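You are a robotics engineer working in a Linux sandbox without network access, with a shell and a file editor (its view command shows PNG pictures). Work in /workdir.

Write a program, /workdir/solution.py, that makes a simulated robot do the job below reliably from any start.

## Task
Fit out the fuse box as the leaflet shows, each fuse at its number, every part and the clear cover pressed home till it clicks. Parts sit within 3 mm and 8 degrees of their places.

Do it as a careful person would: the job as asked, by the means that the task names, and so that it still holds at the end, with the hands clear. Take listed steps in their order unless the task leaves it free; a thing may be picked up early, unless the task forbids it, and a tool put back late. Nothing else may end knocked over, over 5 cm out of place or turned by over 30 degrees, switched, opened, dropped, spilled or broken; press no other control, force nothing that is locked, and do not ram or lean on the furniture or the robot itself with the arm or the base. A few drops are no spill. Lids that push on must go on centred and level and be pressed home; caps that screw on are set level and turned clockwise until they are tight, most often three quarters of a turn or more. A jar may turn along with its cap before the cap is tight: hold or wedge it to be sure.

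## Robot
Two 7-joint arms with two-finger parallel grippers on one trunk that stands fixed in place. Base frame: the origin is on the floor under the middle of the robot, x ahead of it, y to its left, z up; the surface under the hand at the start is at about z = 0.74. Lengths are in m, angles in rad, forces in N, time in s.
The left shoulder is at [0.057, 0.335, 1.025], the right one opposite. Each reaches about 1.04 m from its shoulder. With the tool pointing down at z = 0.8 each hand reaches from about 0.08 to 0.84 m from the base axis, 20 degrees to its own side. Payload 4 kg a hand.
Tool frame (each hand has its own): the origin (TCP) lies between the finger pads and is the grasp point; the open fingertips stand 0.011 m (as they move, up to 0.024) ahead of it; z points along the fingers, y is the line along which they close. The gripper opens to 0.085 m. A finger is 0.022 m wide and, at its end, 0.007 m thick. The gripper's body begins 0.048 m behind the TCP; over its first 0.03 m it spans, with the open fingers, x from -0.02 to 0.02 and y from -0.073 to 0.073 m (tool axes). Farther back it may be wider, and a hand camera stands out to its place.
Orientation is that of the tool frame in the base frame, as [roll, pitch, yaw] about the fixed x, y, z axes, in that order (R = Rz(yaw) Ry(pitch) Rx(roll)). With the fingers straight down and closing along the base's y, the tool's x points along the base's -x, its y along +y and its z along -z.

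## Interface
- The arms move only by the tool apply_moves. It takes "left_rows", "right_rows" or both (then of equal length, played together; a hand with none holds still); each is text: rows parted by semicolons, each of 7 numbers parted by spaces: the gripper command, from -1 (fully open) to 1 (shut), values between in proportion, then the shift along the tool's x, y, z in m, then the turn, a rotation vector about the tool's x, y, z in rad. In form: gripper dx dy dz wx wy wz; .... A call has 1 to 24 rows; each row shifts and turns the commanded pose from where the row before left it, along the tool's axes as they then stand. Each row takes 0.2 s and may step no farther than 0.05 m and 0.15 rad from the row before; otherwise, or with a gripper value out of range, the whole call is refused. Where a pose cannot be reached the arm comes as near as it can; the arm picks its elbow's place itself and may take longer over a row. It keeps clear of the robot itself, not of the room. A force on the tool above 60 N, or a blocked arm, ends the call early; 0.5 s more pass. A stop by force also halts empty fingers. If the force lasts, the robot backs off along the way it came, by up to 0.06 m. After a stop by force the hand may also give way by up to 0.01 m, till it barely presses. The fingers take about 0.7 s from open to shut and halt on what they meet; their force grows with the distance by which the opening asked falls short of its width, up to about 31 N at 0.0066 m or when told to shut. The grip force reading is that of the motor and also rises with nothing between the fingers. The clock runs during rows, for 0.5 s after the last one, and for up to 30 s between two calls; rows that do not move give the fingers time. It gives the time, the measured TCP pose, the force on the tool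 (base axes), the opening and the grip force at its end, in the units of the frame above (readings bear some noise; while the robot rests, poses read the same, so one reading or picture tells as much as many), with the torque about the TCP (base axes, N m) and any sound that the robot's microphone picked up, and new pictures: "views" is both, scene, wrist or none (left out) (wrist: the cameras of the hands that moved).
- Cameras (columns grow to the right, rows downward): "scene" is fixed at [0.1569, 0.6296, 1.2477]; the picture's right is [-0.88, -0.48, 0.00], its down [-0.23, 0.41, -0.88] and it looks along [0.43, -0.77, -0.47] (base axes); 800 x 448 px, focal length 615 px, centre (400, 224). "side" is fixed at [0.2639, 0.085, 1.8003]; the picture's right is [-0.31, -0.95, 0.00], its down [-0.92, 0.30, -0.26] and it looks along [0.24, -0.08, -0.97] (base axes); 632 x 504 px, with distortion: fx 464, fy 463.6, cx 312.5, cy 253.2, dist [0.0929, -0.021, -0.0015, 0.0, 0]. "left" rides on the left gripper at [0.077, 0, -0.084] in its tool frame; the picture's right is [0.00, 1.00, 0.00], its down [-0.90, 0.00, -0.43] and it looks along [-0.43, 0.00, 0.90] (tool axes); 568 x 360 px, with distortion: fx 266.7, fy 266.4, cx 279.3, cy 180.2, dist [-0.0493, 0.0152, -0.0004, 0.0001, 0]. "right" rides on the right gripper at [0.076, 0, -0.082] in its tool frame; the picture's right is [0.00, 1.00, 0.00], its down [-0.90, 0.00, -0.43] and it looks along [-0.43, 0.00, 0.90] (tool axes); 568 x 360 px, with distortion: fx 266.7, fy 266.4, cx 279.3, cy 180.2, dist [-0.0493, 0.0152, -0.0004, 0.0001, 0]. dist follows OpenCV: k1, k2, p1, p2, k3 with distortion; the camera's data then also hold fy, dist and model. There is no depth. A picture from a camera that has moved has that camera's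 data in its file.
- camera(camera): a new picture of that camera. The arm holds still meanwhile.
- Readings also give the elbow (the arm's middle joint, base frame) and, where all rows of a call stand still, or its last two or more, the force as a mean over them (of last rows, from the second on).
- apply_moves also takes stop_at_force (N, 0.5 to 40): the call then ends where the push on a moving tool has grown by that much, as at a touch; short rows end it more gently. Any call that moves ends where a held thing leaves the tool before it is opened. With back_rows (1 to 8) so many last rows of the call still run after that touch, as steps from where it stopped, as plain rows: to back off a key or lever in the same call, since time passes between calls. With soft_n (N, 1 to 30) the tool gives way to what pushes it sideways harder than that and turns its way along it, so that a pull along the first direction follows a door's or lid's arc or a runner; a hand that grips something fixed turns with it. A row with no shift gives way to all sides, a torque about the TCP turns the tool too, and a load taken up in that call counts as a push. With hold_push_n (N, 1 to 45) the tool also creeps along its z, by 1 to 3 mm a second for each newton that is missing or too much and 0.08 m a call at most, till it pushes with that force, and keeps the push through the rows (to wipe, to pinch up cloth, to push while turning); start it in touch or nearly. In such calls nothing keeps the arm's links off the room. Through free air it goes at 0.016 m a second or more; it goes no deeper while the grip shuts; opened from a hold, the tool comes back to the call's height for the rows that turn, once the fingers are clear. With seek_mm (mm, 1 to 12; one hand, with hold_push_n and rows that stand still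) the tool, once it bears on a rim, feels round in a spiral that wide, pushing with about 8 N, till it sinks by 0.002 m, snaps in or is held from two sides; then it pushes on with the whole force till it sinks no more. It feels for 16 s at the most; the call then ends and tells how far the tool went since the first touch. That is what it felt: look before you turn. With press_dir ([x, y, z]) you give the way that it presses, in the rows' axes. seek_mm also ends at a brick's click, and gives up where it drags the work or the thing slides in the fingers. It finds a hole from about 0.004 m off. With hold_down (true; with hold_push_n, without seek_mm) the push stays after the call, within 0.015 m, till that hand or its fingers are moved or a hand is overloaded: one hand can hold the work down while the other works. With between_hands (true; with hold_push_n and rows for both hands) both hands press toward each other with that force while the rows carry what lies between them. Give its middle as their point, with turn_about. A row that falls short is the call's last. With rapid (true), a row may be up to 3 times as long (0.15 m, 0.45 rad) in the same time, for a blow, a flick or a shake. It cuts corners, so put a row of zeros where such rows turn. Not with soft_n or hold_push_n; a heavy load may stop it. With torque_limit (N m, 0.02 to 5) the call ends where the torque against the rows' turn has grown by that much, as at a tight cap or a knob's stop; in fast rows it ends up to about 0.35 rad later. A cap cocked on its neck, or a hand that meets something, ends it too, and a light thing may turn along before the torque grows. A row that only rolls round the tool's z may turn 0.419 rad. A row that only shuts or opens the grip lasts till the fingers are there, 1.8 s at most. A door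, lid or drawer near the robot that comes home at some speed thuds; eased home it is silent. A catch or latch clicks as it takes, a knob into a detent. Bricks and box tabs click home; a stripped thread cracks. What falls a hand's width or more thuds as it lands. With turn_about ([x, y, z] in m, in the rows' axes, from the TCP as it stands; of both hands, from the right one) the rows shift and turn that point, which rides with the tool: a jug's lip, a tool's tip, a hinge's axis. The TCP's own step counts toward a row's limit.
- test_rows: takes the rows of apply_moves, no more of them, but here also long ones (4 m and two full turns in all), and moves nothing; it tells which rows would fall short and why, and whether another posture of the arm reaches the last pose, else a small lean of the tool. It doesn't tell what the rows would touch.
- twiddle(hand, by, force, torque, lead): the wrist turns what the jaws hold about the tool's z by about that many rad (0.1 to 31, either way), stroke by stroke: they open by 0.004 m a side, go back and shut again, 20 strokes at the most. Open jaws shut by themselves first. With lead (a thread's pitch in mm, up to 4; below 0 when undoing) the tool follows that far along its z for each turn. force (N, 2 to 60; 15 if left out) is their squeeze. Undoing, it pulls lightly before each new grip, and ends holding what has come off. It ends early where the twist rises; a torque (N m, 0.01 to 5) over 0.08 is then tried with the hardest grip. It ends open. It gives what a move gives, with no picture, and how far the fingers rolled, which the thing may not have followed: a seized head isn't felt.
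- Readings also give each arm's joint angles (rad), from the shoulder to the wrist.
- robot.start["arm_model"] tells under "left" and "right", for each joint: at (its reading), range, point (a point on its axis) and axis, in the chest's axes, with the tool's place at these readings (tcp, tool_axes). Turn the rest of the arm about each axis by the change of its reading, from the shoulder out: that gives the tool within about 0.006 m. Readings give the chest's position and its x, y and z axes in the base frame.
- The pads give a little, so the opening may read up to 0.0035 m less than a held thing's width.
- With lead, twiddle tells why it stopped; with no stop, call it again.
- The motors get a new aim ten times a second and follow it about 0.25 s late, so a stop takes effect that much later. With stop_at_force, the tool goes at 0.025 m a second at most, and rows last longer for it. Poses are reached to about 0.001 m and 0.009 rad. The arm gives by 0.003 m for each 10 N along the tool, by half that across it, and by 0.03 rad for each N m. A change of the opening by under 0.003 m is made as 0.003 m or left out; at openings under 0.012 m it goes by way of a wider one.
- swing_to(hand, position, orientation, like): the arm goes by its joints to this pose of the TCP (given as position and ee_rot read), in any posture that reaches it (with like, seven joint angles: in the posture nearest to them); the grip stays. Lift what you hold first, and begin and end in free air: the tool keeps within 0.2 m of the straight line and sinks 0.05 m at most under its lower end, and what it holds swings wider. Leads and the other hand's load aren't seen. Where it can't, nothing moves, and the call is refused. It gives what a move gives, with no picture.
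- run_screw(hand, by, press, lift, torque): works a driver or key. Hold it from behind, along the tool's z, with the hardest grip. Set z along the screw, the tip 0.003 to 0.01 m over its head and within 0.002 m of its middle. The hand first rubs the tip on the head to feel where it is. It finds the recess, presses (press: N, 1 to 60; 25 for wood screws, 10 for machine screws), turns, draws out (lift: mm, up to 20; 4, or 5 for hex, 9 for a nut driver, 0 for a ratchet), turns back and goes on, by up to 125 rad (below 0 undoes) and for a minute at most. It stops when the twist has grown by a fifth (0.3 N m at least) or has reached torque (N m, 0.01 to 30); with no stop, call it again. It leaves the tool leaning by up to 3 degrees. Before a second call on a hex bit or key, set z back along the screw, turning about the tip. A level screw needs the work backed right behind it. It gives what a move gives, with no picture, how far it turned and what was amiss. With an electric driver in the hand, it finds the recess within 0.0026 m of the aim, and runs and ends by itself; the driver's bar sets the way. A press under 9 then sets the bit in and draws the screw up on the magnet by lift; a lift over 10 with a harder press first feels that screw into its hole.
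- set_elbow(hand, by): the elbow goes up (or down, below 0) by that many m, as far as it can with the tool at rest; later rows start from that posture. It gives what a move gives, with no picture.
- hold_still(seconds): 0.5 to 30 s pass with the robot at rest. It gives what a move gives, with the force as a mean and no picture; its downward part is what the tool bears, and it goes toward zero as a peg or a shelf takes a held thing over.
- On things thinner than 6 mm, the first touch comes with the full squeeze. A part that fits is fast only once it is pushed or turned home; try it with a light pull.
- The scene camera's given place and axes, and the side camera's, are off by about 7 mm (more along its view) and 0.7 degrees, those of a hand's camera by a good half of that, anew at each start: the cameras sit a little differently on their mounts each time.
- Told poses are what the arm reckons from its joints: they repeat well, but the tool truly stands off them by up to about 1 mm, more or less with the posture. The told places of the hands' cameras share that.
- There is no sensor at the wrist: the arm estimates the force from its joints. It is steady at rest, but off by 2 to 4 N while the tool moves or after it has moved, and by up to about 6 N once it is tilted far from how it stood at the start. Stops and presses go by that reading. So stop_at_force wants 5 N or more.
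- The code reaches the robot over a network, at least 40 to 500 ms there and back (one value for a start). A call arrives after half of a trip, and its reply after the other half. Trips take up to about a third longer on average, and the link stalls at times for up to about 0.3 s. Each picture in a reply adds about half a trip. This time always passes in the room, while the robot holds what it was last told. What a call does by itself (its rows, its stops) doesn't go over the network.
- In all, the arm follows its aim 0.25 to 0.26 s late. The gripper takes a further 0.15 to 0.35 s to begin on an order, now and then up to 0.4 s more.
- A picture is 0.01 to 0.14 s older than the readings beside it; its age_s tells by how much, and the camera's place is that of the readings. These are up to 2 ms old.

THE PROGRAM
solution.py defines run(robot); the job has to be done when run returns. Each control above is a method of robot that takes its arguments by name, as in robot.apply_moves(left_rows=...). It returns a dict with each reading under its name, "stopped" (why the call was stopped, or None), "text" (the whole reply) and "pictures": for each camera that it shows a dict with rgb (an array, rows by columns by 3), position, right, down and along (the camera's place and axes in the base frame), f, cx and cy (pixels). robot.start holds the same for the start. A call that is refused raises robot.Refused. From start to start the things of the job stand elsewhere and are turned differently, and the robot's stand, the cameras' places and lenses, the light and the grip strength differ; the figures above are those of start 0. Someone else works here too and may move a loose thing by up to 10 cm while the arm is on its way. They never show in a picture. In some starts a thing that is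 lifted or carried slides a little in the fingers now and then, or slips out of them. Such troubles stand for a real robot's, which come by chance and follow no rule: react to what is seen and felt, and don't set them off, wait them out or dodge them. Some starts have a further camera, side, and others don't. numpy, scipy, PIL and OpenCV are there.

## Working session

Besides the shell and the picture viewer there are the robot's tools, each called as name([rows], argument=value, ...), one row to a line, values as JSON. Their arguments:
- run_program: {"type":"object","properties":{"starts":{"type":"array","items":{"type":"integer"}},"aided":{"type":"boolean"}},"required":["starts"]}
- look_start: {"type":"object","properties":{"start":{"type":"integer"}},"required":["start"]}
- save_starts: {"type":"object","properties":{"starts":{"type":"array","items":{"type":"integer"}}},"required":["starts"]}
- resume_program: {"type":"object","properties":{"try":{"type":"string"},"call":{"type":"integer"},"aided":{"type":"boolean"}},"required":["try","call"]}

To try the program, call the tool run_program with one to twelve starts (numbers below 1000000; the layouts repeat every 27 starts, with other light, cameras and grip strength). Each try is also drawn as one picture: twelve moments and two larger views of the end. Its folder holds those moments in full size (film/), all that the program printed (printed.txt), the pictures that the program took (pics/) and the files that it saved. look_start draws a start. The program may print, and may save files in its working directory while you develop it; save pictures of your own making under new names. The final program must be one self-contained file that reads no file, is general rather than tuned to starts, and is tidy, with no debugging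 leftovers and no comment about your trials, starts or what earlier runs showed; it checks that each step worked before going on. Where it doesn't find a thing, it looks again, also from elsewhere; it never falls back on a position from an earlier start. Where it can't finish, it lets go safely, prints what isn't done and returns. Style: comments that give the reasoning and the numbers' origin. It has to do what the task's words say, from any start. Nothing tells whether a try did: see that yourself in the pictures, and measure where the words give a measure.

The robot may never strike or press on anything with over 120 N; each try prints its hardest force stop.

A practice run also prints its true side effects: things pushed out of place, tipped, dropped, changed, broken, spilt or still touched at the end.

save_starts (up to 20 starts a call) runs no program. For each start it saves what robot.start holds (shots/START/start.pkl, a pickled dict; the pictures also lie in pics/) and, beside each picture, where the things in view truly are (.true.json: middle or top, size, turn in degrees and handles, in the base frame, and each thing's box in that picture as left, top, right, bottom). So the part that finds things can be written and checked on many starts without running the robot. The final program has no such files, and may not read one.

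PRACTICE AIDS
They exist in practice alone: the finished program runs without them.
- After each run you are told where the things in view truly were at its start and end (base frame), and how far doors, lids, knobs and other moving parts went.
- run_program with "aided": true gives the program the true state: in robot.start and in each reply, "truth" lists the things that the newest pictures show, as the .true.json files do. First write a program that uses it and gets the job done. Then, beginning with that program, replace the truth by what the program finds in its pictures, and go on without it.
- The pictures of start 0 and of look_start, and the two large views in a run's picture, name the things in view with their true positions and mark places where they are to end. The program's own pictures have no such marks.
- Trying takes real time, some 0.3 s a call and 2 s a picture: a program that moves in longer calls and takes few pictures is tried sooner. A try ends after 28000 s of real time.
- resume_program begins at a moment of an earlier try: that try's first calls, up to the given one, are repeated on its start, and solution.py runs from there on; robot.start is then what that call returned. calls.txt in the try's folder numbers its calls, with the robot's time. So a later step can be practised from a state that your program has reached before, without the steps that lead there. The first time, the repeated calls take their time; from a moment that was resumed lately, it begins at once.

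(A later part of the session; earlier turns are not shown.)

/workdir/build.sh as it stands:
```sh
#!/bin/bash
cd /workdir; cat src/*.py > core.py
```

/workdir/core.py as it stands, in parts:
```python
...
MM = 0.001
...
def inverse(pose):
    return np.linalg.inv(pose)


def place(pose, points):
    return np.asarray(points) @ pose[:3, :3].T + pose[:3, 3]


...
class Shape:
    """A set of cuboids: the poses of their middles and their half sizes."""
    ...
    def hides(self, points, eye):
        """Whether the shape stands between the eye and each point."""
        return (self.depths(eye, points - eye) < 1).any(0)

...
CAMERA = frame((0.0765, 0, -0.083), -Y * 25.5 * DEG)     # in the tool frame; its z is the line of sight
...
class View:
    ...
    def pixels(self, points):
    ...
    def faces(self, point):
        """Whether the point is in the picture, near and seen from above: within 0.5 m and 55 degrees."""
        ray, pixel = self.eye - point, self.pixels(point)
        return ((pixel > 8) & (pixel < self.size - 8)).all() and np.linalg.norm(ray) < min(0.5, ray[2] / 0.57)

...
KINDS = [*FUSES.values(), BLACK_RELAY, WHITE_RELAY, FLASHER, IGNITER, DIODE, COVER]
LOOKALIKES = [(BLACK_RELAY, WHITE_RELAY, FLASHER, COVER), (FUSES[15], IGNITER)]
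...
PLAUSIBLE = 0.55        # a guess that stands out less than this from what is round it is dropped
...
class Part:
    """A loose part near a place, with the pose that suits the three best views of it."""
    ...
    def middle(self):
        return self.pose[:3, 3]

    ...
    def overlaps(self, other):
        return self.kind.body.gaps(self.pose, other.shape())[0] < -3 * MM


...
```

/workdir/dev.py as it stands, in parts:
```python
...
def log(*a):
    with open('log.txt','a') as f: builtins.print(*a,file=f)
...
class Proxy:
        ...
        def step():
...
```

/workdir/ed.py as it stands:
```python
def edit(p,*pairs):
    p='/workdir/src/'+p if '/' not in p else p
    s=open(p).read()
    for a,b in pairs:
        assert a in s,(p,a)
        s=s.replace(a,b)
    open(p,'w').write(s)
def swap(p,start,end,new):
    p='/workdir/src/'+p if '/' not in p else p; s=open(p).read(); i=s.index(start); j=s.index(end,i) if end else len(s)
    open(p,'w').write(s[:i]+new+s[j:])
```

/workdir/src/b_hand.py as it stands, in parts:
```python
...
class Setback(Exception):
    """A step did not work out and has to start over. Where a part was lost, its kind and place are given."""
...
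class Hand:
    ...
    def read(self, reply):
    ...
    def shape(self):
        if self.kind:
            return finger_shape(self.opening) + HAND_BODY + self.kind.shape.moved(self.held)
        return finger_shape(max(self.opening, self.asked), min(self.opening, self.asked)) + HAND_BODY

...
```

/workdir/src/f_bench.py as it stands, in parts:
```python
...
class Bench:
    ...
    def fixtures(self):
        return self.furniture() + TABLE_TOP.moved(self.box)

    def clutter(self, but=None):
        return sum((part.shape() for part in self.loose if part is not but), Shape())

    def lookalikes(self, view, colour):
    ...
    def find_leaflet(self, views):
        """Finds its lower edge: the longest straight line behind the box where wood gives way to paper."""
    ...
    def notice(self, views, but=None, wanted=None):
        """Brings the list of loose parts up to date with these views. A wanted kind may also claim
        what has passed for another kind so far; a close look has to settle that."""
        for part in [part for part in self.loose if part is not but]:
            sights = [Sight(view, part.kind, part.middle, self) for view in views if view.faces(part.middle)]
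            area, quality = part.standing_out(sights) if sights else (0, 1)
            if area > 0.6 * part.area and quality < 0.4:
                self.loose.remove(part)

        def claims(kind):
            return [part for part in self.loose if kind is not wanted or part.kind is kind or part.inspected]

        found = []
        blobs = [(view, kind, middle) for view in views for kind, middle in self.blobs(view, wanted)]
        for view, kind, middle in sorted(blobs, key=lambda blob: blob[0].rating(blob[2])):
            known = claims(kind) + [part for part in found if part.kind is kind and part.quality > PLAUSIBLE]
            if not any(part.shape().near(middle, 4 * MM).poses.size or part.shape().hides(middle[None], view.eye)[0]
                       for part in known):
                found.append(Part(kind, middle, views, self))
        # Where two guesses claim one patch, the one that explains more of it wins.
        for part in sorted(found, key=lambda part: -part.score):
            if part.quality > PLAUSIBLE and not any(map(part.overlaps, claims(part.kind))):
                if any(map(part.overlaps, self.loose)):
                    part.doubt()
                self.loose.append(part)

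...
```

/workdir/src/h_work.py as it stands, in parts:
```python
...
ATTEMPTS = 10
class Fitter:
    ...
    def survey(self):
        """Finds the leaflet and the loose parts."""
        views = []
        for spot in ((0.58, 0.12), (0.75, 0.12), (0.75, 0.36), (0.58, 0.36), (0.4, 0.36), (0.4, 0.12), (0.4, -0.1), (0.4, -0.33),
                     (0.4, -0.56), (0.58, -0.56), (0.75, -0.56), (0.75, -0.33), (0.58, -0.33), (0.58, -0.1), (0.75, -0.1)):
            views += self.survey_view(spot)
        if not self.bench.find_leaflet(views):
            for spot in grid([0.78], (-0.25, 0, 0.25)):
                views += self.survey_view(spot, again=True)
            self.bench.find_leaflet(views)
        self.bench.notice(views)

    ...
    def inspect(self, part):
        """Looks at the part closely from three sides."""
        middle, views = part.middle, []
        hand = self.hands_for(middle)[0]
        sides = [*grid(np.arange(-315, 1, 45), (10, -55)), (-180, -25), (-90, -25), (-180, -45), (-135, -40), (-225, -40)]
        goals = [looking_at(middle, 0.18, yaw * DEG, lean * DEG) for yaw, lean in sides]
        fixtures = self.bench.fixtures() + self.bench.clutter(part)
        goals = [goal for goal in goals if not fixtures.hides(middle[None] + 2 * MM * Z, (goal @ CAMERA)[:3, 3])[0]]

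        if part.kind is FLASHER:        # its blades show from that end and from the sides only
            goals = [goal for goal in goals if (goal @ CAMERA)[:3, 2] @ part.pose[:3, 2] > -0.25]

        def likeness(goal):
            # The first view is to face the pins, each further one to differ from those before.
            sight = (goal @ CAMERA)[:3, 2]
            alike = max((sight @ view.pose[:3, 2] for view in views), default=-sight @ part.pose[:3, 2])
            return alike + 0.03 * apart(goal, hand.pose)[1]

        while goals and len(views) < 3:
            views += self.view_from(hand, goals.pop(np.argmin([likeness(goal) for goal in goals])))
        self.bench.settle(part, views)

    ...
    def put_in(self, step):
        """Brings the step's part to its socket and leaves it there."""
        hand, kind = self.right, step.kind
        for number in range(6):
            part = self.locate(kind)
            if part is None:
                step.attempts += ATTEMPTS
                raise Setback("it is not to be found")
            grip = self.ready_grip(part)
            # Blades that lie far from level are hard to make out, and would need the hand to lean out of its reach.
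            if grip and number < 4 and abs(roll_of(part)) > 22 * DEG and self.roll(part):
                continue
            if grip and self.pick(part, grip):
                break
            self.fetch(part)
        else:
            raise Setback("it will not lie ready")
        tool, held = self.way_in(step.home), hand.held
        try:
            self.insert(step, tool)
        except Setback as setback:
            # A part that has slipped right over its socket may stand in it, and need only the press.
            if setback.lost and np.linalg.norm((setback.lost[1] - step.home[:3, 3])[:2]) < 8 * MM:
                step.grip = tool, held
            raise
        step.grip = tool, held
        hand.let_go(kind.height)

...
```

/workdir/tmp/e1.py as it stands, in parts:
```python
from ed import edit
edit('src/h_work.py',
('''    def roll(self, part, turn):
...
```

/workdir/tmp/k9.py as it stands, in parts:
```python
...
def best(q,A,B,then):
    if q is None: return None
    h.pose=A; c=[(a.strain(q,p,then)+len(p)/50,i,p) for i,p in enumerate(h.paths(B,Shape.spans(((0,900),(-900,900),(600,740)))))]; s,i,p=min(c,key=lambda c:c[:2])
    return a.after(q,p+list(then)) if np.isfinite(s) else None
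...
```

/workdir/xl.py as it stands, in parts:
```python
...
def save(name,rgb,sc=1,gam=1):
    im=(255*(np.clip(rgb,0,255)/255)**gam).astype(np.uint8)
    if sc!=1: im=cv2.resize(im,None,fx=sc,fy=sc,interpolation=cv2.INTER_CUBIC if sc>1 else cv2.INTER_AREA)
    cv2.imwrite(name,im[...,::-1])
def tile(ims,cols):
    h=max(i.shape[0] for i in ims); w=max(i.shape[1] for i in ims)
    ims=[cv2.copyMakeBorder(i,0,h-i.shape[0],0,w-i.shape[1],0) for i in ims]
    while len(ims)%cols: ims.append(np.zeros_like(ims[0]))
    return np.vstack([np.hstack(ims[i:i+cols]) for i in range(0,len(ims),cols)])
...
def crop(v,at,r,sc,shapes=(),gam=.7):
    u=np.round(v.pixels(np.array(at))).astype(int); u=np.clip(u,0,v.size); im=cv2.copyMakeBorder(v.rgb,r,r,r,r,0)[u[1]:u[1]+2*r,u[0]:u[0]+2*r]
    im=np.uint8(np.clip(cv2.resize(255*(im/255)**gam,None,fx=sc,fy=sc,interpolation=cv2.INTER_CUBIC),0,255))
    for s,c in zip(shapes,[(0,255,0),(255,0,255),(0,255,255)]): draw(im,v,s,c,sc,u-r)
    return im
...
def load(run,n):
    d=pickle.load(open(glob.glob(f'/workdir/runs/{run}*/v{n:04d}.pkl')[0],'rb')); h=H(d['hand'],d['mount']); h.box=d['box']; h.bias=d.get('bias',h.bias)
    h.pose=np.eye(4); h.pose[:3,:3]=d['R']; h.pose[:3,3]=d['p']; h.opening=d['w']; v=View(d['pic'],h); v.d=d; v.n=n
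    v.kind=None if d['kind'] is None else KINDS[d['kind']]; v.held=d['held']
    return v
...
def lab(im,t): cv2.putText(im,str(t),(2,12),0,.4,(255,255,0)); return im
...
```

```bash
cd /workdir && sed -n 60,100p xl.py; cat > tmp/endview.py <<'E'
import sys
from xl import *
# the best late picture of the box in each try
out=[]
for run in sys.argv[1:]:
    fs=sorted(glob.glob(f'/workdir/runs/{run}/v*.pkl'))[::-1]; best=None
    for f in fs[:7]:
        v=load(run,int(f[-8:-4])); 
        if len(v.d['seated'])<15: break
        c=place(v.d['box'],[(0,56e-3,0),(0,-56e-3,0),(.068,-.05,0)]); u=v.pixels(c)
        ok=((u>5)&(u<v.size-5)).all() and (place(inverse(v.pose),c)[:,2]>0).all()
        if ok:
            d=np.linalg.norm(u[0]-u[1])
            if best is None or d>best[0]: best=d,v
    if best: v=best[1]; print(run,v.n,best[0]); out.append(crop(v,place(v.d['box'],(.02,-.02,0)),100,3))
    else: print(run,'none')
save('tmp/a.png',tile(out,3))
E
python tmp/endview.py 046_start212 046_start239 046_start207
```

```text
    h.pose=np.eye(4); h.pose[:3,:3]=d['R']; h.pose[:3,3]=d['p']; h.opening=d['w']; v=View(d['pic'],h); v.d=d; v.n=n
    v.kind=None if d['kind'] is None else KINDS[d['kind']]; v.held=d['held']
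    return v
def bench_of(v):
    B=Bench(v.hand.box)
    for k,p in v.d['seated']: min((s for s in B.steps if s.kind is KINDS[k]),key=lambda s:apart(s.home,p if 'bias' in v.d else B.box@p)[0]).done=True
    B.leaflet=Shape(*v.d['leaflet'])
    for k,pose in v.d['loose']:
        p=Part.__new__(Part); p.kind=KINDS[k]; p.pose=pose; p.inspected=False; p.area=p.score=1e-4; p.quality=.8; p.rest=None; B.loose.append(p)
    return B
def looks(run,pat):
    import re
    return [int(l.split()[0]) for l in open(glob.glob(f'/workdir/runs/{run}*/log.txt')[0]) if l[0].isdigit() and re.search(pat+r'\S* look',l)]
def lab(im,t): cv2.putText(im,str(t),(2,12),0,.4,(255,255,0)); return im
def truth_near(v,at):
    T=v.d['truth']; T=T['things'] if isinstance(T,dict) else T
    return min(T,key=lambda q:np.linalg.norm(q['centre']-np.array(at)))
046_start212 none
046_start239 973 117.92787753565503
046_start207 none
```

```bash
cd /workdir && python - <<'E'
from xl import *
a=cv2.imread('tmp/a.png')[:600,:600,::-1]
ims=[a]
for s in (212,207):
    f=sorted(glob.glob(f'runs/046_start{s}/film/*.png'))[-1]; im=cv2.imread(f)[...,::-1]; print(im.shape)
    h,w=im.shape[:2]
    c=im[int(h*.35):int(h*.7),int(w*.33):int(w*.53)]
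    ims.append(np.uint8(255*(cv2.resize(c,(600,600),interpolation=cv2.INTER_CUBIC)/255)**.7))
save('tmp/a.png',tile(ims,3))
E
ls runs/046_start212 | grep -v pkl; ls runs/046_start212/pics | tail -3
```

```text
(400, 640, 3)
(400, 640, 3)
calls.txt
film
film.png
log.txt
pics
printed.txt
solution.py
990_left.png
994_left.json
994_left.png
```

View /workdir/tmp/a.png

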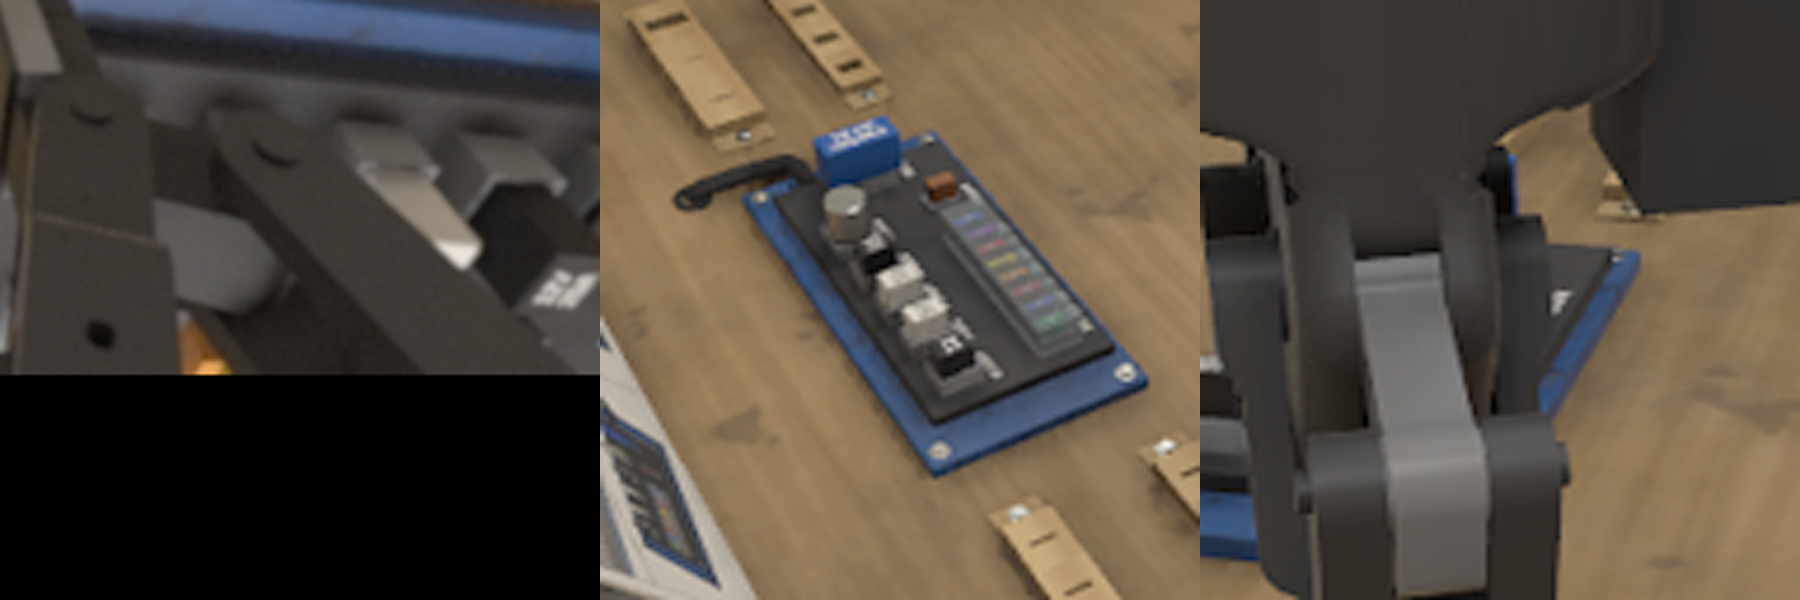

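```bash
cd /workdir && grep -n "^##" runs/046_start206/log.txt | cut -c1-120 | head -24; grep -n "black relay" runs/046_start206/log.txt | cut -c1-170 | head -50
```

```text
168:## 190 t=276 cpu=33 real=447 black relay is home
212:## 232 t=336 cpu=36 real=534 white relay is home
261:## 281 t=415 cpu=39 real=644 white relay is home
599:## 701 t=1101 cpu=64 real=1375 black relay: it is not to be found
657:## 759 t=1190 cpu=75 real=1490 flasher is home
721:## 824 t=1282 cpu=80 real=1606 igniter is home
768:## 868 t=1344 cpu=83 real=1687 diode is home
819:## 918 t=1427 cpu=88 real=1803 green 30 A fuse: it has shifted in the fingers
853:## 953 t=1474 cpu=89 real=1872 green 30 A fuse is home
887:## 985 t=1522 cpu=91 real=1942 blue 15 A fuse: it slipped out of the fingers
936:## 1032 t=1584 cpu=94 real=2036 blue 15 A fuse is home
982:## 1078 t=1645 cpu=96 real=2141 red 10 A fuse is home
1031:## 1127 t=1718 cpu=98 real=2258 orange 5 A fuse is home
1067:## 1159 t=1771 cpu=100 real=2334 yellow 20 A fuse: it slipped out of the fingers
1150:## 1239 t=1891 cpu=105 real=2496 yellow 20 A fuse is home
1200:## 1289 t=1968 cpu=107 real=2605 red 10 A fuse is home
1259:## 1350 t=2054 cpu=111 real=2734 purple 3 A fuse is home
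1309:## 1400 t=2129 cpu=113 real=2849 blue 15 A fuse is home
1362:## 1455 t=2208 cpu=116 real=2965 cover is home
1418:## 1510 t=2284 cpu=120 real=3072 black relay is home
1419:## 1510 t=2284 cpu=120 real=3072 All parts are fitted and have clicked home.
1421:## 1512 t=2287 cpu=120 real=3075 end
77:   new black relay [469.9 -56.6 747.4] flat head 157 cant 0 q 0.83 cr 0
90:   new black relay [ 369.2 -511.9  747.6] free head 128 cant 0 q 0.72 cr 0
91:   new black relay [ 617.2 -356.5  747.6] flat head 50 cant 0 q 0.55 cr 1
92:   inspected black relay -> None
93:   inspected black relay -> None
96:   new black relay [ 611.3 -352.4  747.6] flat head -95 cant 0 q 0.62 cr 1
99:   new black relay [ 369.5 -511.3  747.6] free head 132 cant 0 q 0.77 cr 0
102:   gone black relay [ 611.3 -352.4  747.6] flat head -95 cant 0 q 0.62 cr 1
110:   track True black relay [470.  -55.7 747.4] flat head 157 cant 0 q 0.83 cr 0 moved [0.2 0.9 0. ] 0.1
126:   new black relay [397.  193.8 747.4] flat head -14 cant 0 q 0.86 cr 0
127:   inspected black relay -> None
147:   track True black relay [397.2 193.3 747.4] flat head -14 cant 0 q 0.86 cr 0 moved [ 0.2 -0.5 -0. ] 0.3
168:## 190 t=276 cpu=33 real=447 black relay is home
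308:   new black relay [ 595.4 -349.4  752.7] free head -98 cant 90 q 0.71 cr 1
309:   inspected black relay -> None
314:   new black relay [ 368.6 -512.1  747.6] free head 128 cant 0 q 0.83 cr 0
315:   inspected black relay -> None
318:   new black relay [ 610.4 -353.7  747.6] flat head -95 cant 0 q 0.63 cr 1
319:   inspected black relay -> None
322:   new black relay [ 600.2 -354.3  747.6] free head -3 cant 0 q 0.81 cr 1
327:   new black relay [ 368.4 -512.8  747.6] free head 130 cant 0 q 0.79 cr 0
334:   inspected black relay -> None
335:   inspected black relay -> None
575:   new black relay [ 608.5 -354.9  747.6] free head -97 cant 0 q 0.56 cr 1
581:   new black relay [ 368.2 -511.4  751.1] free head 125 cant 90 q 0.88 cr 0
599:## 701 t=1101 cpu=64 real=1375 black relay: it is not to be found
1363:   inspected black relay -> None
1371:   inspected black relay -> black relay [ 369.5 -512.6  747.6] flat head 128 cant 0 q 0.87 cr 0
1377:   track True black relay [ 369.3 -512.2  747.6] flat head 128 cant 0 q 0.87 cr 0 moved [-0.1  0.4  0. ] 0.0
1393:   new black relay [416.8 132.7 747.4] flat head -15 cant 0 q 0.85 cr 0
1398:   track True black relay [416.6 132.6 747.4] flat head -15 cant 0 q 0.85 cr 0 moved [-0.1 -0.1  0. ] 0.6
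1418:## 1510 t=2284 cpu=120 real=3072 black relay is home
```

```bash
cd /workdir && sed -n '88,104p;122,128p;306,345p;1362,1372p' runs/046_start206/log.txt | cut -c1-150
```

```text
105 154s put_in/locate/survey_view r 11 [ 435.2 -531.5  929.5] w85.1 F [ 1. -0.  0.]   [-1.3  0.9 -1.1  1.5  0.4  1.3  1.8] el 1.30
106 put_in/locate/survey_view look 
   new black relay [ 369.2 -511.9  747.6] free head 128 cant 0 q 0.72 cr 0
   new black relay [ 617.2 -356.5  747.6] flat head 50 cant 0 q 0.55 cr 1
   inspected black relay -> None
   inspected black relay -> None
108 157s put_in/locate/survey_view r 3 [ 478.1 -431.9  932. ] w85.1 F [ 1. -0.  2.]   [-1.1  0.8 -1.1  1.6  0.3  1.2  1.6] el 1.31
109 put_in/locate/survey_view look 
   new black relay [ 611.3 -352.4  747.6] flat head -95 cant 0 q 0.62 cr 1
111 160s put_in/locate/survey_view r 5 [ 480.6 -630.5  933.4] w85.1 F [ 1. -2.  1.]   [-1.2  1.  -1.1  1.1  0.4  1.6  1.9] el 1.25
112 put_in/locate/survey_view look 
   new black relay [ 369.5 -511.3  747.6] free head 132 cant 0 q 0.77 cr 0
114 162s put_in/locate/survey_view r 5 [ 360.7 -431.5  932.6] w85.1 F [ 1. -3.  0.]   [-1.5  0.7 -1.3  1.9  0.3  1.1  1.7] el 1.35
115 put_in/locate/survey_view look 
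   gone black relay [ 611.3 -352.4  747.6] flat head -95 cant 0 q 0.62 cr 1
117 165s put_in/locate/survey_view r 5 [ 360.  -631.5  930.7] w85.1 F [0. 1. 2.]   [-1.5  0.9 -1.1  1.4  0.4  1.5  2. ] el 1.28
118 put_in/locate/survey_view look 
134 192s put_in/fetch/lay_down/touch_down r 4 6 [397.3 193.4 767. ] w22.4 F [ 2. -0.  0.]  in row 4 (right hand): the force on the tool changed by as 
135 193s put_in/fetch/lay_down/let_go r 1 [397.  192.9 767.3] w30.4 F [ 1. -1. -0.]   
136 195s put_in/fetch/lay_down/let_go/rise r 3 [396.7 192.4 821.2] w30.4 F [ 1. -0. -0.]   
137 put_in/fetch/lay_down look 
   new black relay [397.  193.8 747.4] flat head -14 cant 0 q 0.86 cr 0
   inspected black relay -> None
139 200s put_in/locate/survey_view/park r 15 [ 433.9 -498.8  986.6] w30.4 F [ 1. -0. -2.]   [-0.7  0.3 -0.4  1.7  0.1  1.1 -0.1] el 1.42
352 524s put_in/locate/survey_view r 11 [ 578.7 -201.1  933.8] w84.8 F [-2. -1. -2.]   [ 0.4  0.4  0.1  1.8  0.1  0.6 -0.4] el 1.41
353 put_in/locate/survey_view look 
   new black relay [ 595.4 -349.4  752.7] free head -98 cant 90 q 0.71 cr 1
   inspected black relay -> None
355 526s put_in/locate/survey_view r 3 [ 717.8 -199.7  933.8] w84.8 F [-0. -1. -1.]   [ 0.3  0.7  0.1  1.3  0.   0.8 -0.2] el 1.35
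356 put_in/locate/survey_view look 
358 530s put_in/locate/survey_view r 11 [ 358.8 -431.6  932. ] w84.8 F [1. 1. 1.]   [-1.5  0.7 -1.3  1.9  0.3  1.1  1.7] el 1.35
359 put_in/locate/survey_view look 
   new black relay [ 368.6 -512.1  747.6] free head 128 cant 0 q 0.83 cr 0
   inspected black relay -> None
361 533s put_in/locate/survey_view r 3 [ 480.7 -431.2  930.8] w84.8 F [-1.  0.  1.]   [-1.1  0.8 -1.1  1.6  0.3  1.2  1.6] el 1.31
362 put_in/locate/survey_view look 
   new black relay [ 610.4 -353.7  747.6] flat head -95 cant 0 q 0.63 cr 1
   inspected black relay -> None
364 536s put_in/locate/survey_view r 11 [ 578.2 -399.8  934.1] w84.8 F [-0. -1. -1.]   [-0.5  0.4 -0.4  1.8  0.2  0.6 -0. ] el 1.41
365 put_in/locate/survey_view look 
   new black relay [ 600.2 -354.3  747.6] free head -3 cant 0 q 0.81 cr 1
367 538s put_in/locate/survey_view r 3 [ 718.8 -399.8  933.9] w84.8 F [-0. -1.  1.]   [-0.3  0.7 -0.4  1.3  0.3  0.8 -0.1] el 1.34
368 put_in/locate/survey_view look 
370 542s put_in/locate/survey_view r 11 [ 358.4 -631.1  932. ] w84.8 F [3. 0. 0.]   [-1.5  0.9 -1.1  1.4  0.4  1.5  2. ] el 1.29
371 put_in/locate/survey_view look 
   new black relay [ 368.4 -512.8  747.6] free head 130 cant 0 q 0.79 cr 0
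373 543s put_in/locate/survey_view r 3 [ 480.4 -630.3  930. ] w84.8 F [ 0. -2. -0.]   [-1.2  1.  -1.   1.1  0.4  1.6  1.9] el 1.25
374 put_in/locate/survey_view look 
376 547s put_in/locate/survey_view r 11 [ 578.  -600.4  935.3] w84.8 F [ 0. -1. -0.]   [-1.   0.6 -0.6  1.6  0.2  0.7  0.4] el 1.37
377 put_in/locate/survey_view look 
379 549s put_in/locate/survey_view r 3 [ 719.5 -600.   933.4] w84.8 F [-0.  0. -1.]   [-0.7  0.9 -0.5  1.   0.3  1.   0.3] el 1.29
380 put_in/locate/survey_view look 
   inspected black relay -> None
   inspected black relay -> None
382 552s put_in/locate/survey_view/park r 7 [ 431.9 -499.4  985.4] w84.8 F [ 1. -0. -0.]   [-0.8  0.3 -0.4  1.7  0.2  1.1 -0.2] el 1.42
384 556s put_in/locate/survey_view l 16 [420.7 302.2 955.5] w85.1 F [ 2.  2. -0.]   [-0.3  0.4 -0.6  1.7  0.2  1.3  1.6] el 1.41
385 559s put_in/locate/survey_view l 9 [412.1 194.6 936. ] w85.1 F [0. 1. 1.]   [-0.2  0.7 -0.9  1.6  0.3  1.4  2.4] el 1.35
386 put_in/locate/survey_view look 
388 563s put_in/locate/survey_view/park l 16 [425.2 389.8 970.1] w85.1 F [1. 0. 2.]   [-0.4  0.3 -0.3  1.7  0.1  1.2  0.9] el 1.42
389 566s put_in/locate/survey_view/park l 9 [434.2 499.2 987.1] w85.1 F [-1.  2.  0.]   [-0.4  0.3  0.   1.7 -0.   1.1  0. ] el 1.43
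391 570s put_in/locate/survey_view r 16 [396.4 -51.6 952.5] w84.8 F [ 2. -2.  1.]   [ 0.   0.7 -1.   1.5  0.4  1.4  0.8] el 1.34
392 573s put_in/locate/survey_view r 9 [374.6 199.9 934.7] w84.8 F [ 1. -2. -0.]   [ 0.7  1.2 -1.2  0.6  0.7  1.8  1.9] el 1.18
393 put_in/locate/survey_view look 
395 577s put_in/locate/survey_view/park r 16 [ 410.9 -248.4  967.1] w84.8 F [ 2.  0. -1.]   [-0.4  0.4 -0.9  1.8  0.3  1.2  0.3] el 1.41
## 1455 t=2208 cpu=116 real=2965 cover is home
   inspected black relay -> None
1457 2211s put_in/locate/inspect r 12 [ 358.1 -522.4  831.4] w84.8 F [ 1. -0. -1.]   [-0.3  0.5  0.6  2.2 -0.7  0.7 -1. ] el 1.39
1458 put_in/locate/inspect look 
1460 2215s put_in/locate/inspect r 16 [ 374.  -506.   829.8] w84.8 F [ 0. -2. -0.]   [-0.3  0.5  0.2  2.1  0.   0.6  0.4] el 1.40
1461 2217s put_in/locate/inspect r 6 [ 378.5 -501.4  829. ] w84.8 F [ 1. -1. -2.]   [-0.4  0.5 -0.   2.   0.3  0.7  0.9] el 1.39
1462 put_in/locate/inspect look 
1464 2220s put_in/locate/inspect r 11 [ 378.9 -522.   829.2] w84.8 F [ 0. -0. -1.]   [-0.4  0.6  0.3  1.9 -0.2  0.9  0. ] el 1.38
1465 put_in/locate/inspect look 
   inspected black relay -> black relay [ 369.5 -512.6  747.6] flat head 128 cant 0 q 0.87 cr 0
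   grips right 16 1.0 axis 0 off 0 lean 0 tilt 0 open 34 tiplow 741.3 aside -0 0.1s
```

```bash
cd /workdir && sed -n '66,87p' runs/046_start206/log.txt | cut -c1-120; python - <<'E'
from xl import *
for n in (109,362):
    v=load('046_start206',n)
    print(n,[(KINDS[k].name,np.round(p[:3,3]*1e3).tolist()) for k,p in v.d['loose'] if p[1,3]<-.2])
    print(v.d['leaflet'])
ims=[]
for n in (106,359,365):
    v=load('046_start206',n); ims.append(lab(np.uint8(255*(v.rgb/255)**.7),n))
save('tmp/a.png',tile(ims,3))
E
```

```text
96 128s survey/survey_view r 4 [ 558.4 -329.7  933.8] w85.1 F [ 2. -0. -0.]   [-0.1  0.3 -0.1  1.9  0.1  0.5 -0. ] el 1.
97 survey/survey_view look 
99 130s survey/survey_view r 5 [559.5 -99.7 932.7] w85.1 F [-0. -1. -1.]   [ 0.6  0.5  0.   1.7  0.3  0.7 -0.7] el 1.40
100 survey/survey_view look 
102 132s survey/survey_view r 4 [ 728.1 -100.7  935.7] w85.1 F [-0. -0. -0.]   [ 0.4  0.8 -0.   1.1  0.2  0.9 -0.5] el 1
103 survey/survey_view look 
   new cover [844.2 157.8 753.4] up head 124 cant 0 q 0.77 cr 0
   new igniter [ 571.4 -350.   752.1] flat head -96 cant 0 q 0.90 cr 1
   new white relay [ 686.2 -225.8  747.5] flat head 8 cant 0 q 0.93 cr 0
   new white relay [ 441.8 -450.5  747.6] flat head -117 cant 0 q 0.94 cr 0
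   new flasher [ 724.8 -386.8  754.1] flat head -137 cant 19 q 0.84 cr 0 roll 6
   new black relay [469.9 -56.6 747.4] flat head 157 cant 0 q 0.83 cr 0
   new diode [ 436.  -154.3  745.3] flat head 149 cant 0 q 0.85 cr 0
   new yellow 20 A fuse [446.1  75.  742.7] flat head -61 cant 0 q 0.91 cr 0
   new blue 15 A fuse [570.9 168.5 742.7] flat head 47 cant 0 q 0.85 cr 0
   new blue 15 A fuse [699.3 196.8 742.7] flat head 115 cant 0 q 0.85 cr 0
   new red 10 A fuse [702.4 152.5 742.7] flat head -101 cant 0 q 0.89 cr 0
   new red 10 A fuse [461.3 161.3 742.7] flat head 8 cant 0 q 0.86 cr 0
   new flasher [ 365.4 -516.5  754.1] flat head -48 cant 0 q 0.75 cr 0 roll 21
   new orange 5 A fuse [415.8 310.7 742.7] flat head 159 cant 0 q 0.86 cr 0
   new green 30 A fuse [627.9 200.9 760.5] up head 180 cant 90 q 0.80 cr 1
   new purple 3 A fuse [628.2 161.2 760.5] up head -0 cant 90 q 0.80 cr 1
109 [('igniter', [571.0, -350.0, 752.0]), ('white relay', [686.0, -226.0, 748.0]), ('white relay', [442.0, -450.0, 748.0]), ('flasher', [725.0, -387.0, 754.0]), ('flasher', [365.0, -517.0, 754.0])]
(array([[[ 0.91,  0.02,  0.42,  0.92],
        [-0.02,  1.  , -0.01, -0.13],
        [-0.42,  0.  ,  0.91,  0.83],
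        [ 0.  ,  0.  ,  0.  ,  1.  ]]]), array([[0.11, 0.21, 0.15]]))
362 [('igniter', [571.0, -350.0, 752.0]), ('flasher', [725.0, -387.0, 754.0]), ('flasher', [365.0, -517.0, 754.0])]
(array([[[ 0.91,  0.02,  0.42,  0.92],
        [-0.02,  1.  , -0.01, -0.13],
        [-0.42,  0.  ,  0.91,  0.83],
        [ 0.  ,  0.  ,  0.  ,  1.  ]]]), array([[0.11, 0.21, 0.15]]))
```

View /workdir/tmp/a.png

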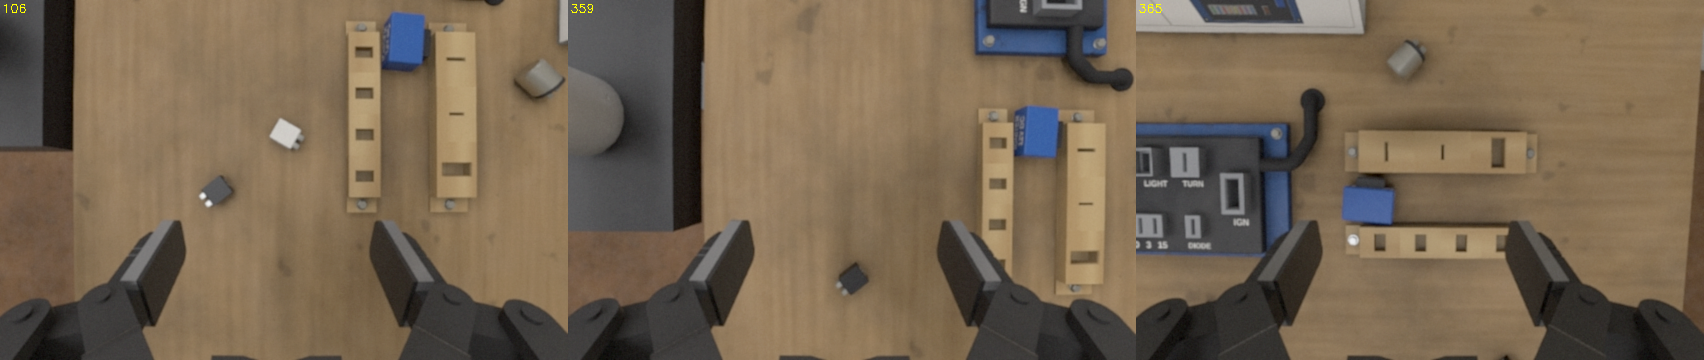

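```bash
cd /workdir && python - <<'E'
import glob,re
for f in sorted(glob.glob('runs/0[34][916]_start*/log.txt')):
    if not re.search('039|041|046',f): continue
    L=open(f).read().split('\n'); n=0; blind=0; none=0; ins=0; sv=0; gr=0
    for l in L:
        if 'inspect look' in l: n+=1
        if 'locate/survey_view look' in l: sv+=1
        if 'grope' in l: gr+=1
        if l.startswith('   inspected'):
            ins+=1; blind+=n==0; none+='None' in l; n=0
    print(f[5:17],'inspections',ins,'none',none,'blind',blind,'search views',sv,'grope calls',gr)
E
cat src/c_see.py | sed -n 1,130p
```

```text
039_start118 inspections 12 none 2 blind 0 search views 3 grope calls 0
039_start119 inspections 13 none 0 blind 0 search views 0 grope calls 0
039_start120 inspections 5 none 1 blind 0 search views 0 grope calls 0
039_start122 inspections 7 none 1 blind 0 search views 0 grope calls 0
039_start123 inspections 9 none 0 blind 0 search views 0 grope calls 0
039_start128 inspections 7 none 1 blind 0 search views 1 grope calls 0
039_start129 inspections 7 none 1 blind 0 search views 0 grope calls 0
039_start130 inspections 15 none 0 blind 0 search views 20 grope calls 0
039_start131 inspections 11 none 1 blind 0 search views 3 grope calls 0
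039_start132 inspections 6 none 1 blind 0 search views 3 grope calls 0
039_start133 inspections 8 none 2 blind 1 search views 0 grope calls 0
039_start134 inspections 11 none 1 blind 0 search views 0 grope calls 0
041_start164 inspections 7 none 0 blind 0 search views 0 grope calls 0
041_start165 inspections 8 none 1 blind 0 search views 0 grope calls 0
041_start166 inspections 6 none 0 blind 0 search views 0 grope calls 0
041_start167 inspections 7 none 1 blind 0 search views 0 grope calls 0
041_start168 inspections 26 none 0 blind 0 search views 0 grope calls 0
041_start169 inspections 4 none 0 blind 0 search views 0 grope calls 0
041_start170 inspections 11 none 0 blind 0 search views 8 grope calls 0
041_start171 inspections 9 none 1 blind 0 search views 0 grope calls 0
041_start175 inspections 11 none 2 blind 1 search views 7 grope calls 24
041_start178 inspections 7 none 0 blind 0 search views 1 grope calls 0
041_start189 inspections 6 none 1 blind 0 search views 0 grope calls 0
041_start190 inspections 9 none 2 blind 0 search views 0 grope calls 0
046_start191 inspections 10 none 2 blind 2 search views 1 grope calls 0
046_start195 inspections 8 none 2 blind 1 search views 0 grope calls 0
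046_start196 inspections 8 none 3 blind 1 search views 5 grope calls 0
046_start198 inspections 8 none 0 blind 0 search views 3 grope calls 0
046_start199 inspections 18 none 3 blind 0 search views 6 grope calls 0
046_start206 inspections 20 none 11 blind 11 search views 62 grope calls 173
046_start207 inspections 8 none 1 blind 1 search views 0 grope calls 0
046_start208 inspections 7 none 0 blind 0 search views 0 grope calls 0
046_start212 inspections 7 none 0 blind 0 search views 0 grope calls 0
046_start222 inspections 10 none 1 blind 1 search views 0 grope calls 0
046_start239 inspections 10 none 0 blind 0 search views 0 grope calls 0
046_start249 inspections 13 none 1 blind 1 search views 4 grope calls 0


# ---------------------------------------------------------------- pictures

# Each material as a line from shade to glint in log(R/G), log(B/G) and log brightness, all taken
# against the table's wood in the same picture, which cancels the camera's colour cast.
MATERIALS = {
    "wood": [(0.03, -0.03, -0.9), (0, 0, -0.3), (-0.06, 0.09, -0.3), (0, 0, 0), (0.02, -0.07, 0.25), (-0.03, 0, 0.65)],
    "black": [(-0.02, 0.08, -1.9), (-0.09, 0.17, -1.35), (-0.23, 0.38, -1.6), (-0.23, 0.38, -0.5)],
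    "grey": [(-0.16, 0.25, -0.38), (-0.2, 0.3, -0.3), (-0.23, 0.35, 0.25)],
    "white": [(-0.22, 0.33, 0.45), (-0.22, 0.35, 1.1)],
    "green": [(-1.3, -0.55, -0.9), (-0.9, -0.25, -0.2), (-0.5, 0.1, 0.4)],
    "blue": [(-1.1, 1.05, -0.7), (-0.8, 1.0, -0.1), (-0.38, 0.65, 0.6)],
    "purple": [(0.3, 0.9, -0.7), (0.38, 1.2, 0.1), (0, 0.66, 0.55)],
    "red": [(1.3, 0.25, -0.7), (0.9, 0.36, -0.15), (0.15, 0.36, 0.45)],
    "brown": [(0.27, -0.14, -0.7), (0.22, -0.04, -0.3), (0.14, 0.14, 0)],
    "orange": [(0.32, -0.75, -0.3), (0.24, -0.4, 0.15), (0.15, -0.1, 0.4), (0, 0.2, 0.67)],
    "yellow": [(-0.1, -1.8, -0.5), (-0.11, -1.1, 0.15), (-0.13, -0.35, 0.6), (-0.16, -0.1, 0.8)]}
NEUTRAL = dict(black=1, grey=1, white=1)
METAL = NEUTRAL | dict(wood=0.25)       # bright pins often mirror the wood


class View:
    """A picture from a hand's camera, with the lens and the pose that belong to it."""

    def __init__(self, picture, hand):
        self.rgb = np.uint8(picture["rgb"])
        self.size = np.array(self.rgb.shape[1::-1])
        self.focal = np.array([picture["f"], picture.get("fy", picture["f"])])
        self.centre = np.array([picture["cx"], picture["cy"]])
        self.dist = np.array(picture.get("dist", np.zeros(5)), float)
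        axes = np.transpose([picture["right"], picture["down"], picture["along"]])
        self.told = frame(picture["position"] - hand.bias, Rotation.from_matrix(axes).as_rotvec())
        self.hand, self.tool = hand, hand.pose
        self.fingers = (finger_shape(hand.opening).grown(0.7 * MM) + PALM).moved(hand.pose)
        self.slack = np.zeros(6)    # how far the arm truly stood off its told pose

    @property
    def pose(self):
        return nudged(nudged(self.told, self.hand.mount), self.slack)

    @property
    def eye(self):
        return self.pose[:3, 3]

    def pixels(self, points):
        local = place(inverse(self.pose), points)
        # Points behind the camera or far out of view are kept out of the picture.
        flat = np.clip(local[..., :2] / np.maximum(local[..., 2:], 1e-6), -2, 2)
        x, y = flat[..., 0], flat[..., 1]
        k1, k2, p1, p2, k3 = self.dist
        r2 = x * x + y * y
        swell = 1 + r2 * (k1 + r2 * (k2 + r2 * k3))
        bent = np.stack([x * swell + 2 * p1 * x * y + p2 * (r2 + 2 * x * x),
                         y * swell + 2 * p2 * x * y + p1 * (r2 + 2 * y * y)], -1)
        return bent * self.focal + self.centre

    def rays(self, pixels):
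        flat = (np.reshape(pixels, (-1, 1, 2)) - self.centre) / self.focal
        flat = cv2.undistortPoints(flat, np.eye(3), self.dist).reshape(-1, 2)
        return np.c_[flat, np.ones(len(flat))] @ self.pose[:3, :3].T

    def on_level(self, pixels, z):
        """Where the rays of these pixels meet the level plane at height z."""
        rays = self.rays(pixels)
        return self.eye + rays * ((z - self.eye[2]) / np.minimum(rays[:, 2:], -1e-3))

    def sees(self, points, screen=Shape(), border=6):
        """Whether each point is in the picture and hidden neither by this hand nor by the screen."""
        pixels = self.pixels(points)
        inside = ((pixels > border) & (pixels < self.size - 1 - border)).all(-1)
        return inside & ~(self.fingers + screen).hides(points, self.eye)

    def faces(self, point):
        """Whether the point is in the picture, near and seen from above: within 0.5 m and 55 degrees."""
        ray, pixel = self.eye - point, self.pixels(point)
        return ((pixel > 8) & (pixel < self.size - 8)).all() and np.linalg.norm(ray) < min(0.5, ray[2] / 0.57)

    def rating(self, point):
        """Less is better: the point's distance, and more for each of its neighbours that is out of sight."""
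        return np.linalg.norm(self.eye - point) + (~self.sees(point + grid(*[(-0.015, 0.015)] * 2, [0]))).sum() * 0.1

    def colours(self, pixels):
        rows, columns = pixels[..., 1], pixels[..., 0]
        return np.stack([map_coordinates(self.rgb[..., k], [rows, columns], float, order=1, mode="nearest")
                         for k in range(3)], -1)

    def plan(self, image, pose, xs, ys):
        """An image as it falls on the x-y plane of a pose: a row for each x, a column for each y."""
        points = np.stack(np.meshgrid(xs, ys, 0, indexing="ij"), -1)[:, :, 0]
        return cv2.remap(image, np.float32(self.pixels(place(pose, points))), None, cv2.INTER_LINEAR,
                         borderMode=cv2.BORDER_REPLICATE)

    def materials(self):
        """For each material, how likely each pixel shows it, from 0 to 255."""
        red, green, blue = np.moveaxis(np.log(cv2.GaussianBlur(np.float32(self.rgb), (0, 0), 0.6) + 3), -1, 0)
        tones = np.stack([red - green, blue - green, (red + green + blue) / 3], -1).reshape(-1, 3)
        wood = np.float32([0.24, -0.38, 4.45])      # as an uncast camera shows it
        like_wood = (np.abs(tones - wood) < (0.14, 0.18, 0.6)).all(1)
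        wood = np.median(tones[like_wood], 0) if like_wood.mean() > 0.03 else wood
        weights = np.float32([1, 0.75, 0.3])        # shading changes brightness most and red least
        tones, gaps = (tones - wood) * weights, []
        for knots in MATERIALS.values():
            knots, gap = np.float32(knots) * weights, np.inf
            for a, b in zip(knots, knots[1:]):
                off = tones - a
                share = np.clip(off @ (b - a) / ((b - a) @ (b - a)), 0, 1)
                off -= share[:, None] * (b - a)
                gap = np.minimum(gap, np.einsum("ij,ij->i", off, off))
            gaps.append(np.sqrt(gap))
        likes = np.exp((np.min(gaps, 0) - gaps) / 0.03)
        return dict(zip(MATERIALS, np.uint8(255 * likes / likes.sum(0)).reshape(-1, *red.shape)))

    def shows(self, colours):
        """How well each pixel suits these materials, each of which has a weight up to 1."""
        return sum(self.materials[name] * np.float32(weight / 255) for name, weight in colours.items())


class Edges:
    """Points on a model's edges, each with the edge's direction, the way out of the model, and
    whether it is brighter (1) or darker (-1) inside than outside (0: not known)."""

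    def __init__(self, table):
        self.table = np.reshape(table, (-1, 10))
        self.points, self.along, self.out = self.table[:, :3], self.table[:, 3:6], self.table[:, 6:9]
        self.sign = self.table[:, 9]

    @staticmethod
    def line(a, b, out, sign=0, pitch=1.5 * MM):
```

```bash
cd /workdir && python - <<'E'
from ed import edit
edit('src/f_bench.py',
('''    def clutter(self, but=None):
        return sum((part.shape() for part in self.loose if part is not but), Shape())
''','''    def clutter(self, *but):
        return sum((part.shape() for part in self.loose if part not in but), Shape())

    def rivals(self, part):
        """The guesses that claim this one's place, itself included."""
        return [other for other in self.loose if other is part or part.overlaps(other)]
'''),
('''        self.loose.remove(part)
        if not any(view.faces(part.middle) for view in views):
            return None
        rivals = [kind for group in LOOKALIKES if part.kind in group for kind in group if kind in self.unseated]
        guesses = [Part(kind, part.middle, views, self) for kind in rivals if len(rivals) > 1] or [part]
        kind = max(guesses, key=lambda guess: (guess.quality > PLAUSIBLE, guess.score)).kind
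        found = Part(kind, part.middle, views, self, careful=True)
        if found.quality > PLAUSIBLE and np.linalg.norm((found.middle - part.middle)[:2]) < 1.3 * kind.radius:
''','''        claims = {kind: part.middle for group in LOOKALIKES if part.kind in group for kind in group if kind in self.unseated}
        claims |= {rival.kind: rival.middle for rival in [*self.rivals(part), part]}
        claims = {kind: middle for kind, middle in claims.items() if any(view.faces(middle) for view in views)}
        self.loose.remove(part)
        if part.kind not in claims:
            return None
        guesses = [Part(kind, middle, views, self) for kind, middle in claims.items() if len(claims) > 1] or [part]
        kind = max(guesses, key=lambda guess: (guess.quality > PLAUSIBLE, guess.score)).kind
        found = Part(kind, claims[kind], views, self, careful=True)
        if found.quality > PLAUSIBLE and np.linalg.norm((found.middle - claims[kind])[:2]) < 1.3 * kind.radius:
'''))
edit('src/h_work.py',
('''        fixtures = self.bench.fixtures() + self.bench.clutter(part)
        goals = [goal for goal in goals if not fixtures.hides(middle[None] + 2 * MM * Z, (goal @ CAMERA)[:3, 3])[0]]

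''','''        screen = self.bench.fixtures() + self.bench.clutter(*self.bench.rivals(part))
        goals = [goal for goal in goals if not screen.hides(middle[None] + 2 * MM * Z, (goal @ CAMERA)[:3, 3])[0]] or goals
'''),
('''                step.attempts += ATTEMPTS
                raise Setback("it is not to be found")
''','''                step.attempts += ATTEMPTS // 2
                self.survey()       # afresh, in case it has passed for something else
                raise Setback("it is not to be found")
'''),
('''        """Finds the leaflet and the loose parts."""
        views = []
''','''        """Finds the leaflet and the loose parts."""
        views = []
'''),
('''            self.bench.find_leaflet(views)
        self.bench.notice(views)
''','''            self.bench.find_leaflet(views)
        self.bench.loose = []
        self.bench.notice(views)
'''))
E
./build.sh
python - <<'E'
import glob,re,collections
C=collections.Counter(); N=0; runs=0
for f in sorted(glob.glob('runs/0*_start*/log.txt')):
    if not re.search('03[6-9]|041|046',f): continue
    L=[l for l in open(f) if l.startswith('##')]; k=0; s=[]
    if not any('cover is home' in l for l in L): continue
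    runs+=1
    for l in L:
        if 'is home' in l: k+=1
        if 'slipped' in l: s.append(k)
    if s and '168' not in f: print(f[5:17],s)
print(runs)
E
```

```text
037_start106 [0, 5, 10]
039_start118 [2, 12, 14]
039_start128 [11]
039_start130 [2, 4, 4, 5, 9, 9]
039_start131 [2, 9, 11, 11, 11]
039_start132 [5, 7, 10, 14]
041_start170 [2, 5, 5, 6, 7, 7, 8, 10, 14]
041_start175 [3, 11, 12, 13]
041_start178 [9]
046_start195 [12]
046_start196 [0, 2, 2, 3, 8]
046_start198 [1, 5, 7]
046_start199 [1, 2, 3, 5, 8]
046_start206 [7, 10]
046_start222 [12, 12]
046_start239 [11, 11]
046_start249 [1, 4, 4, 6, 12]
37
```

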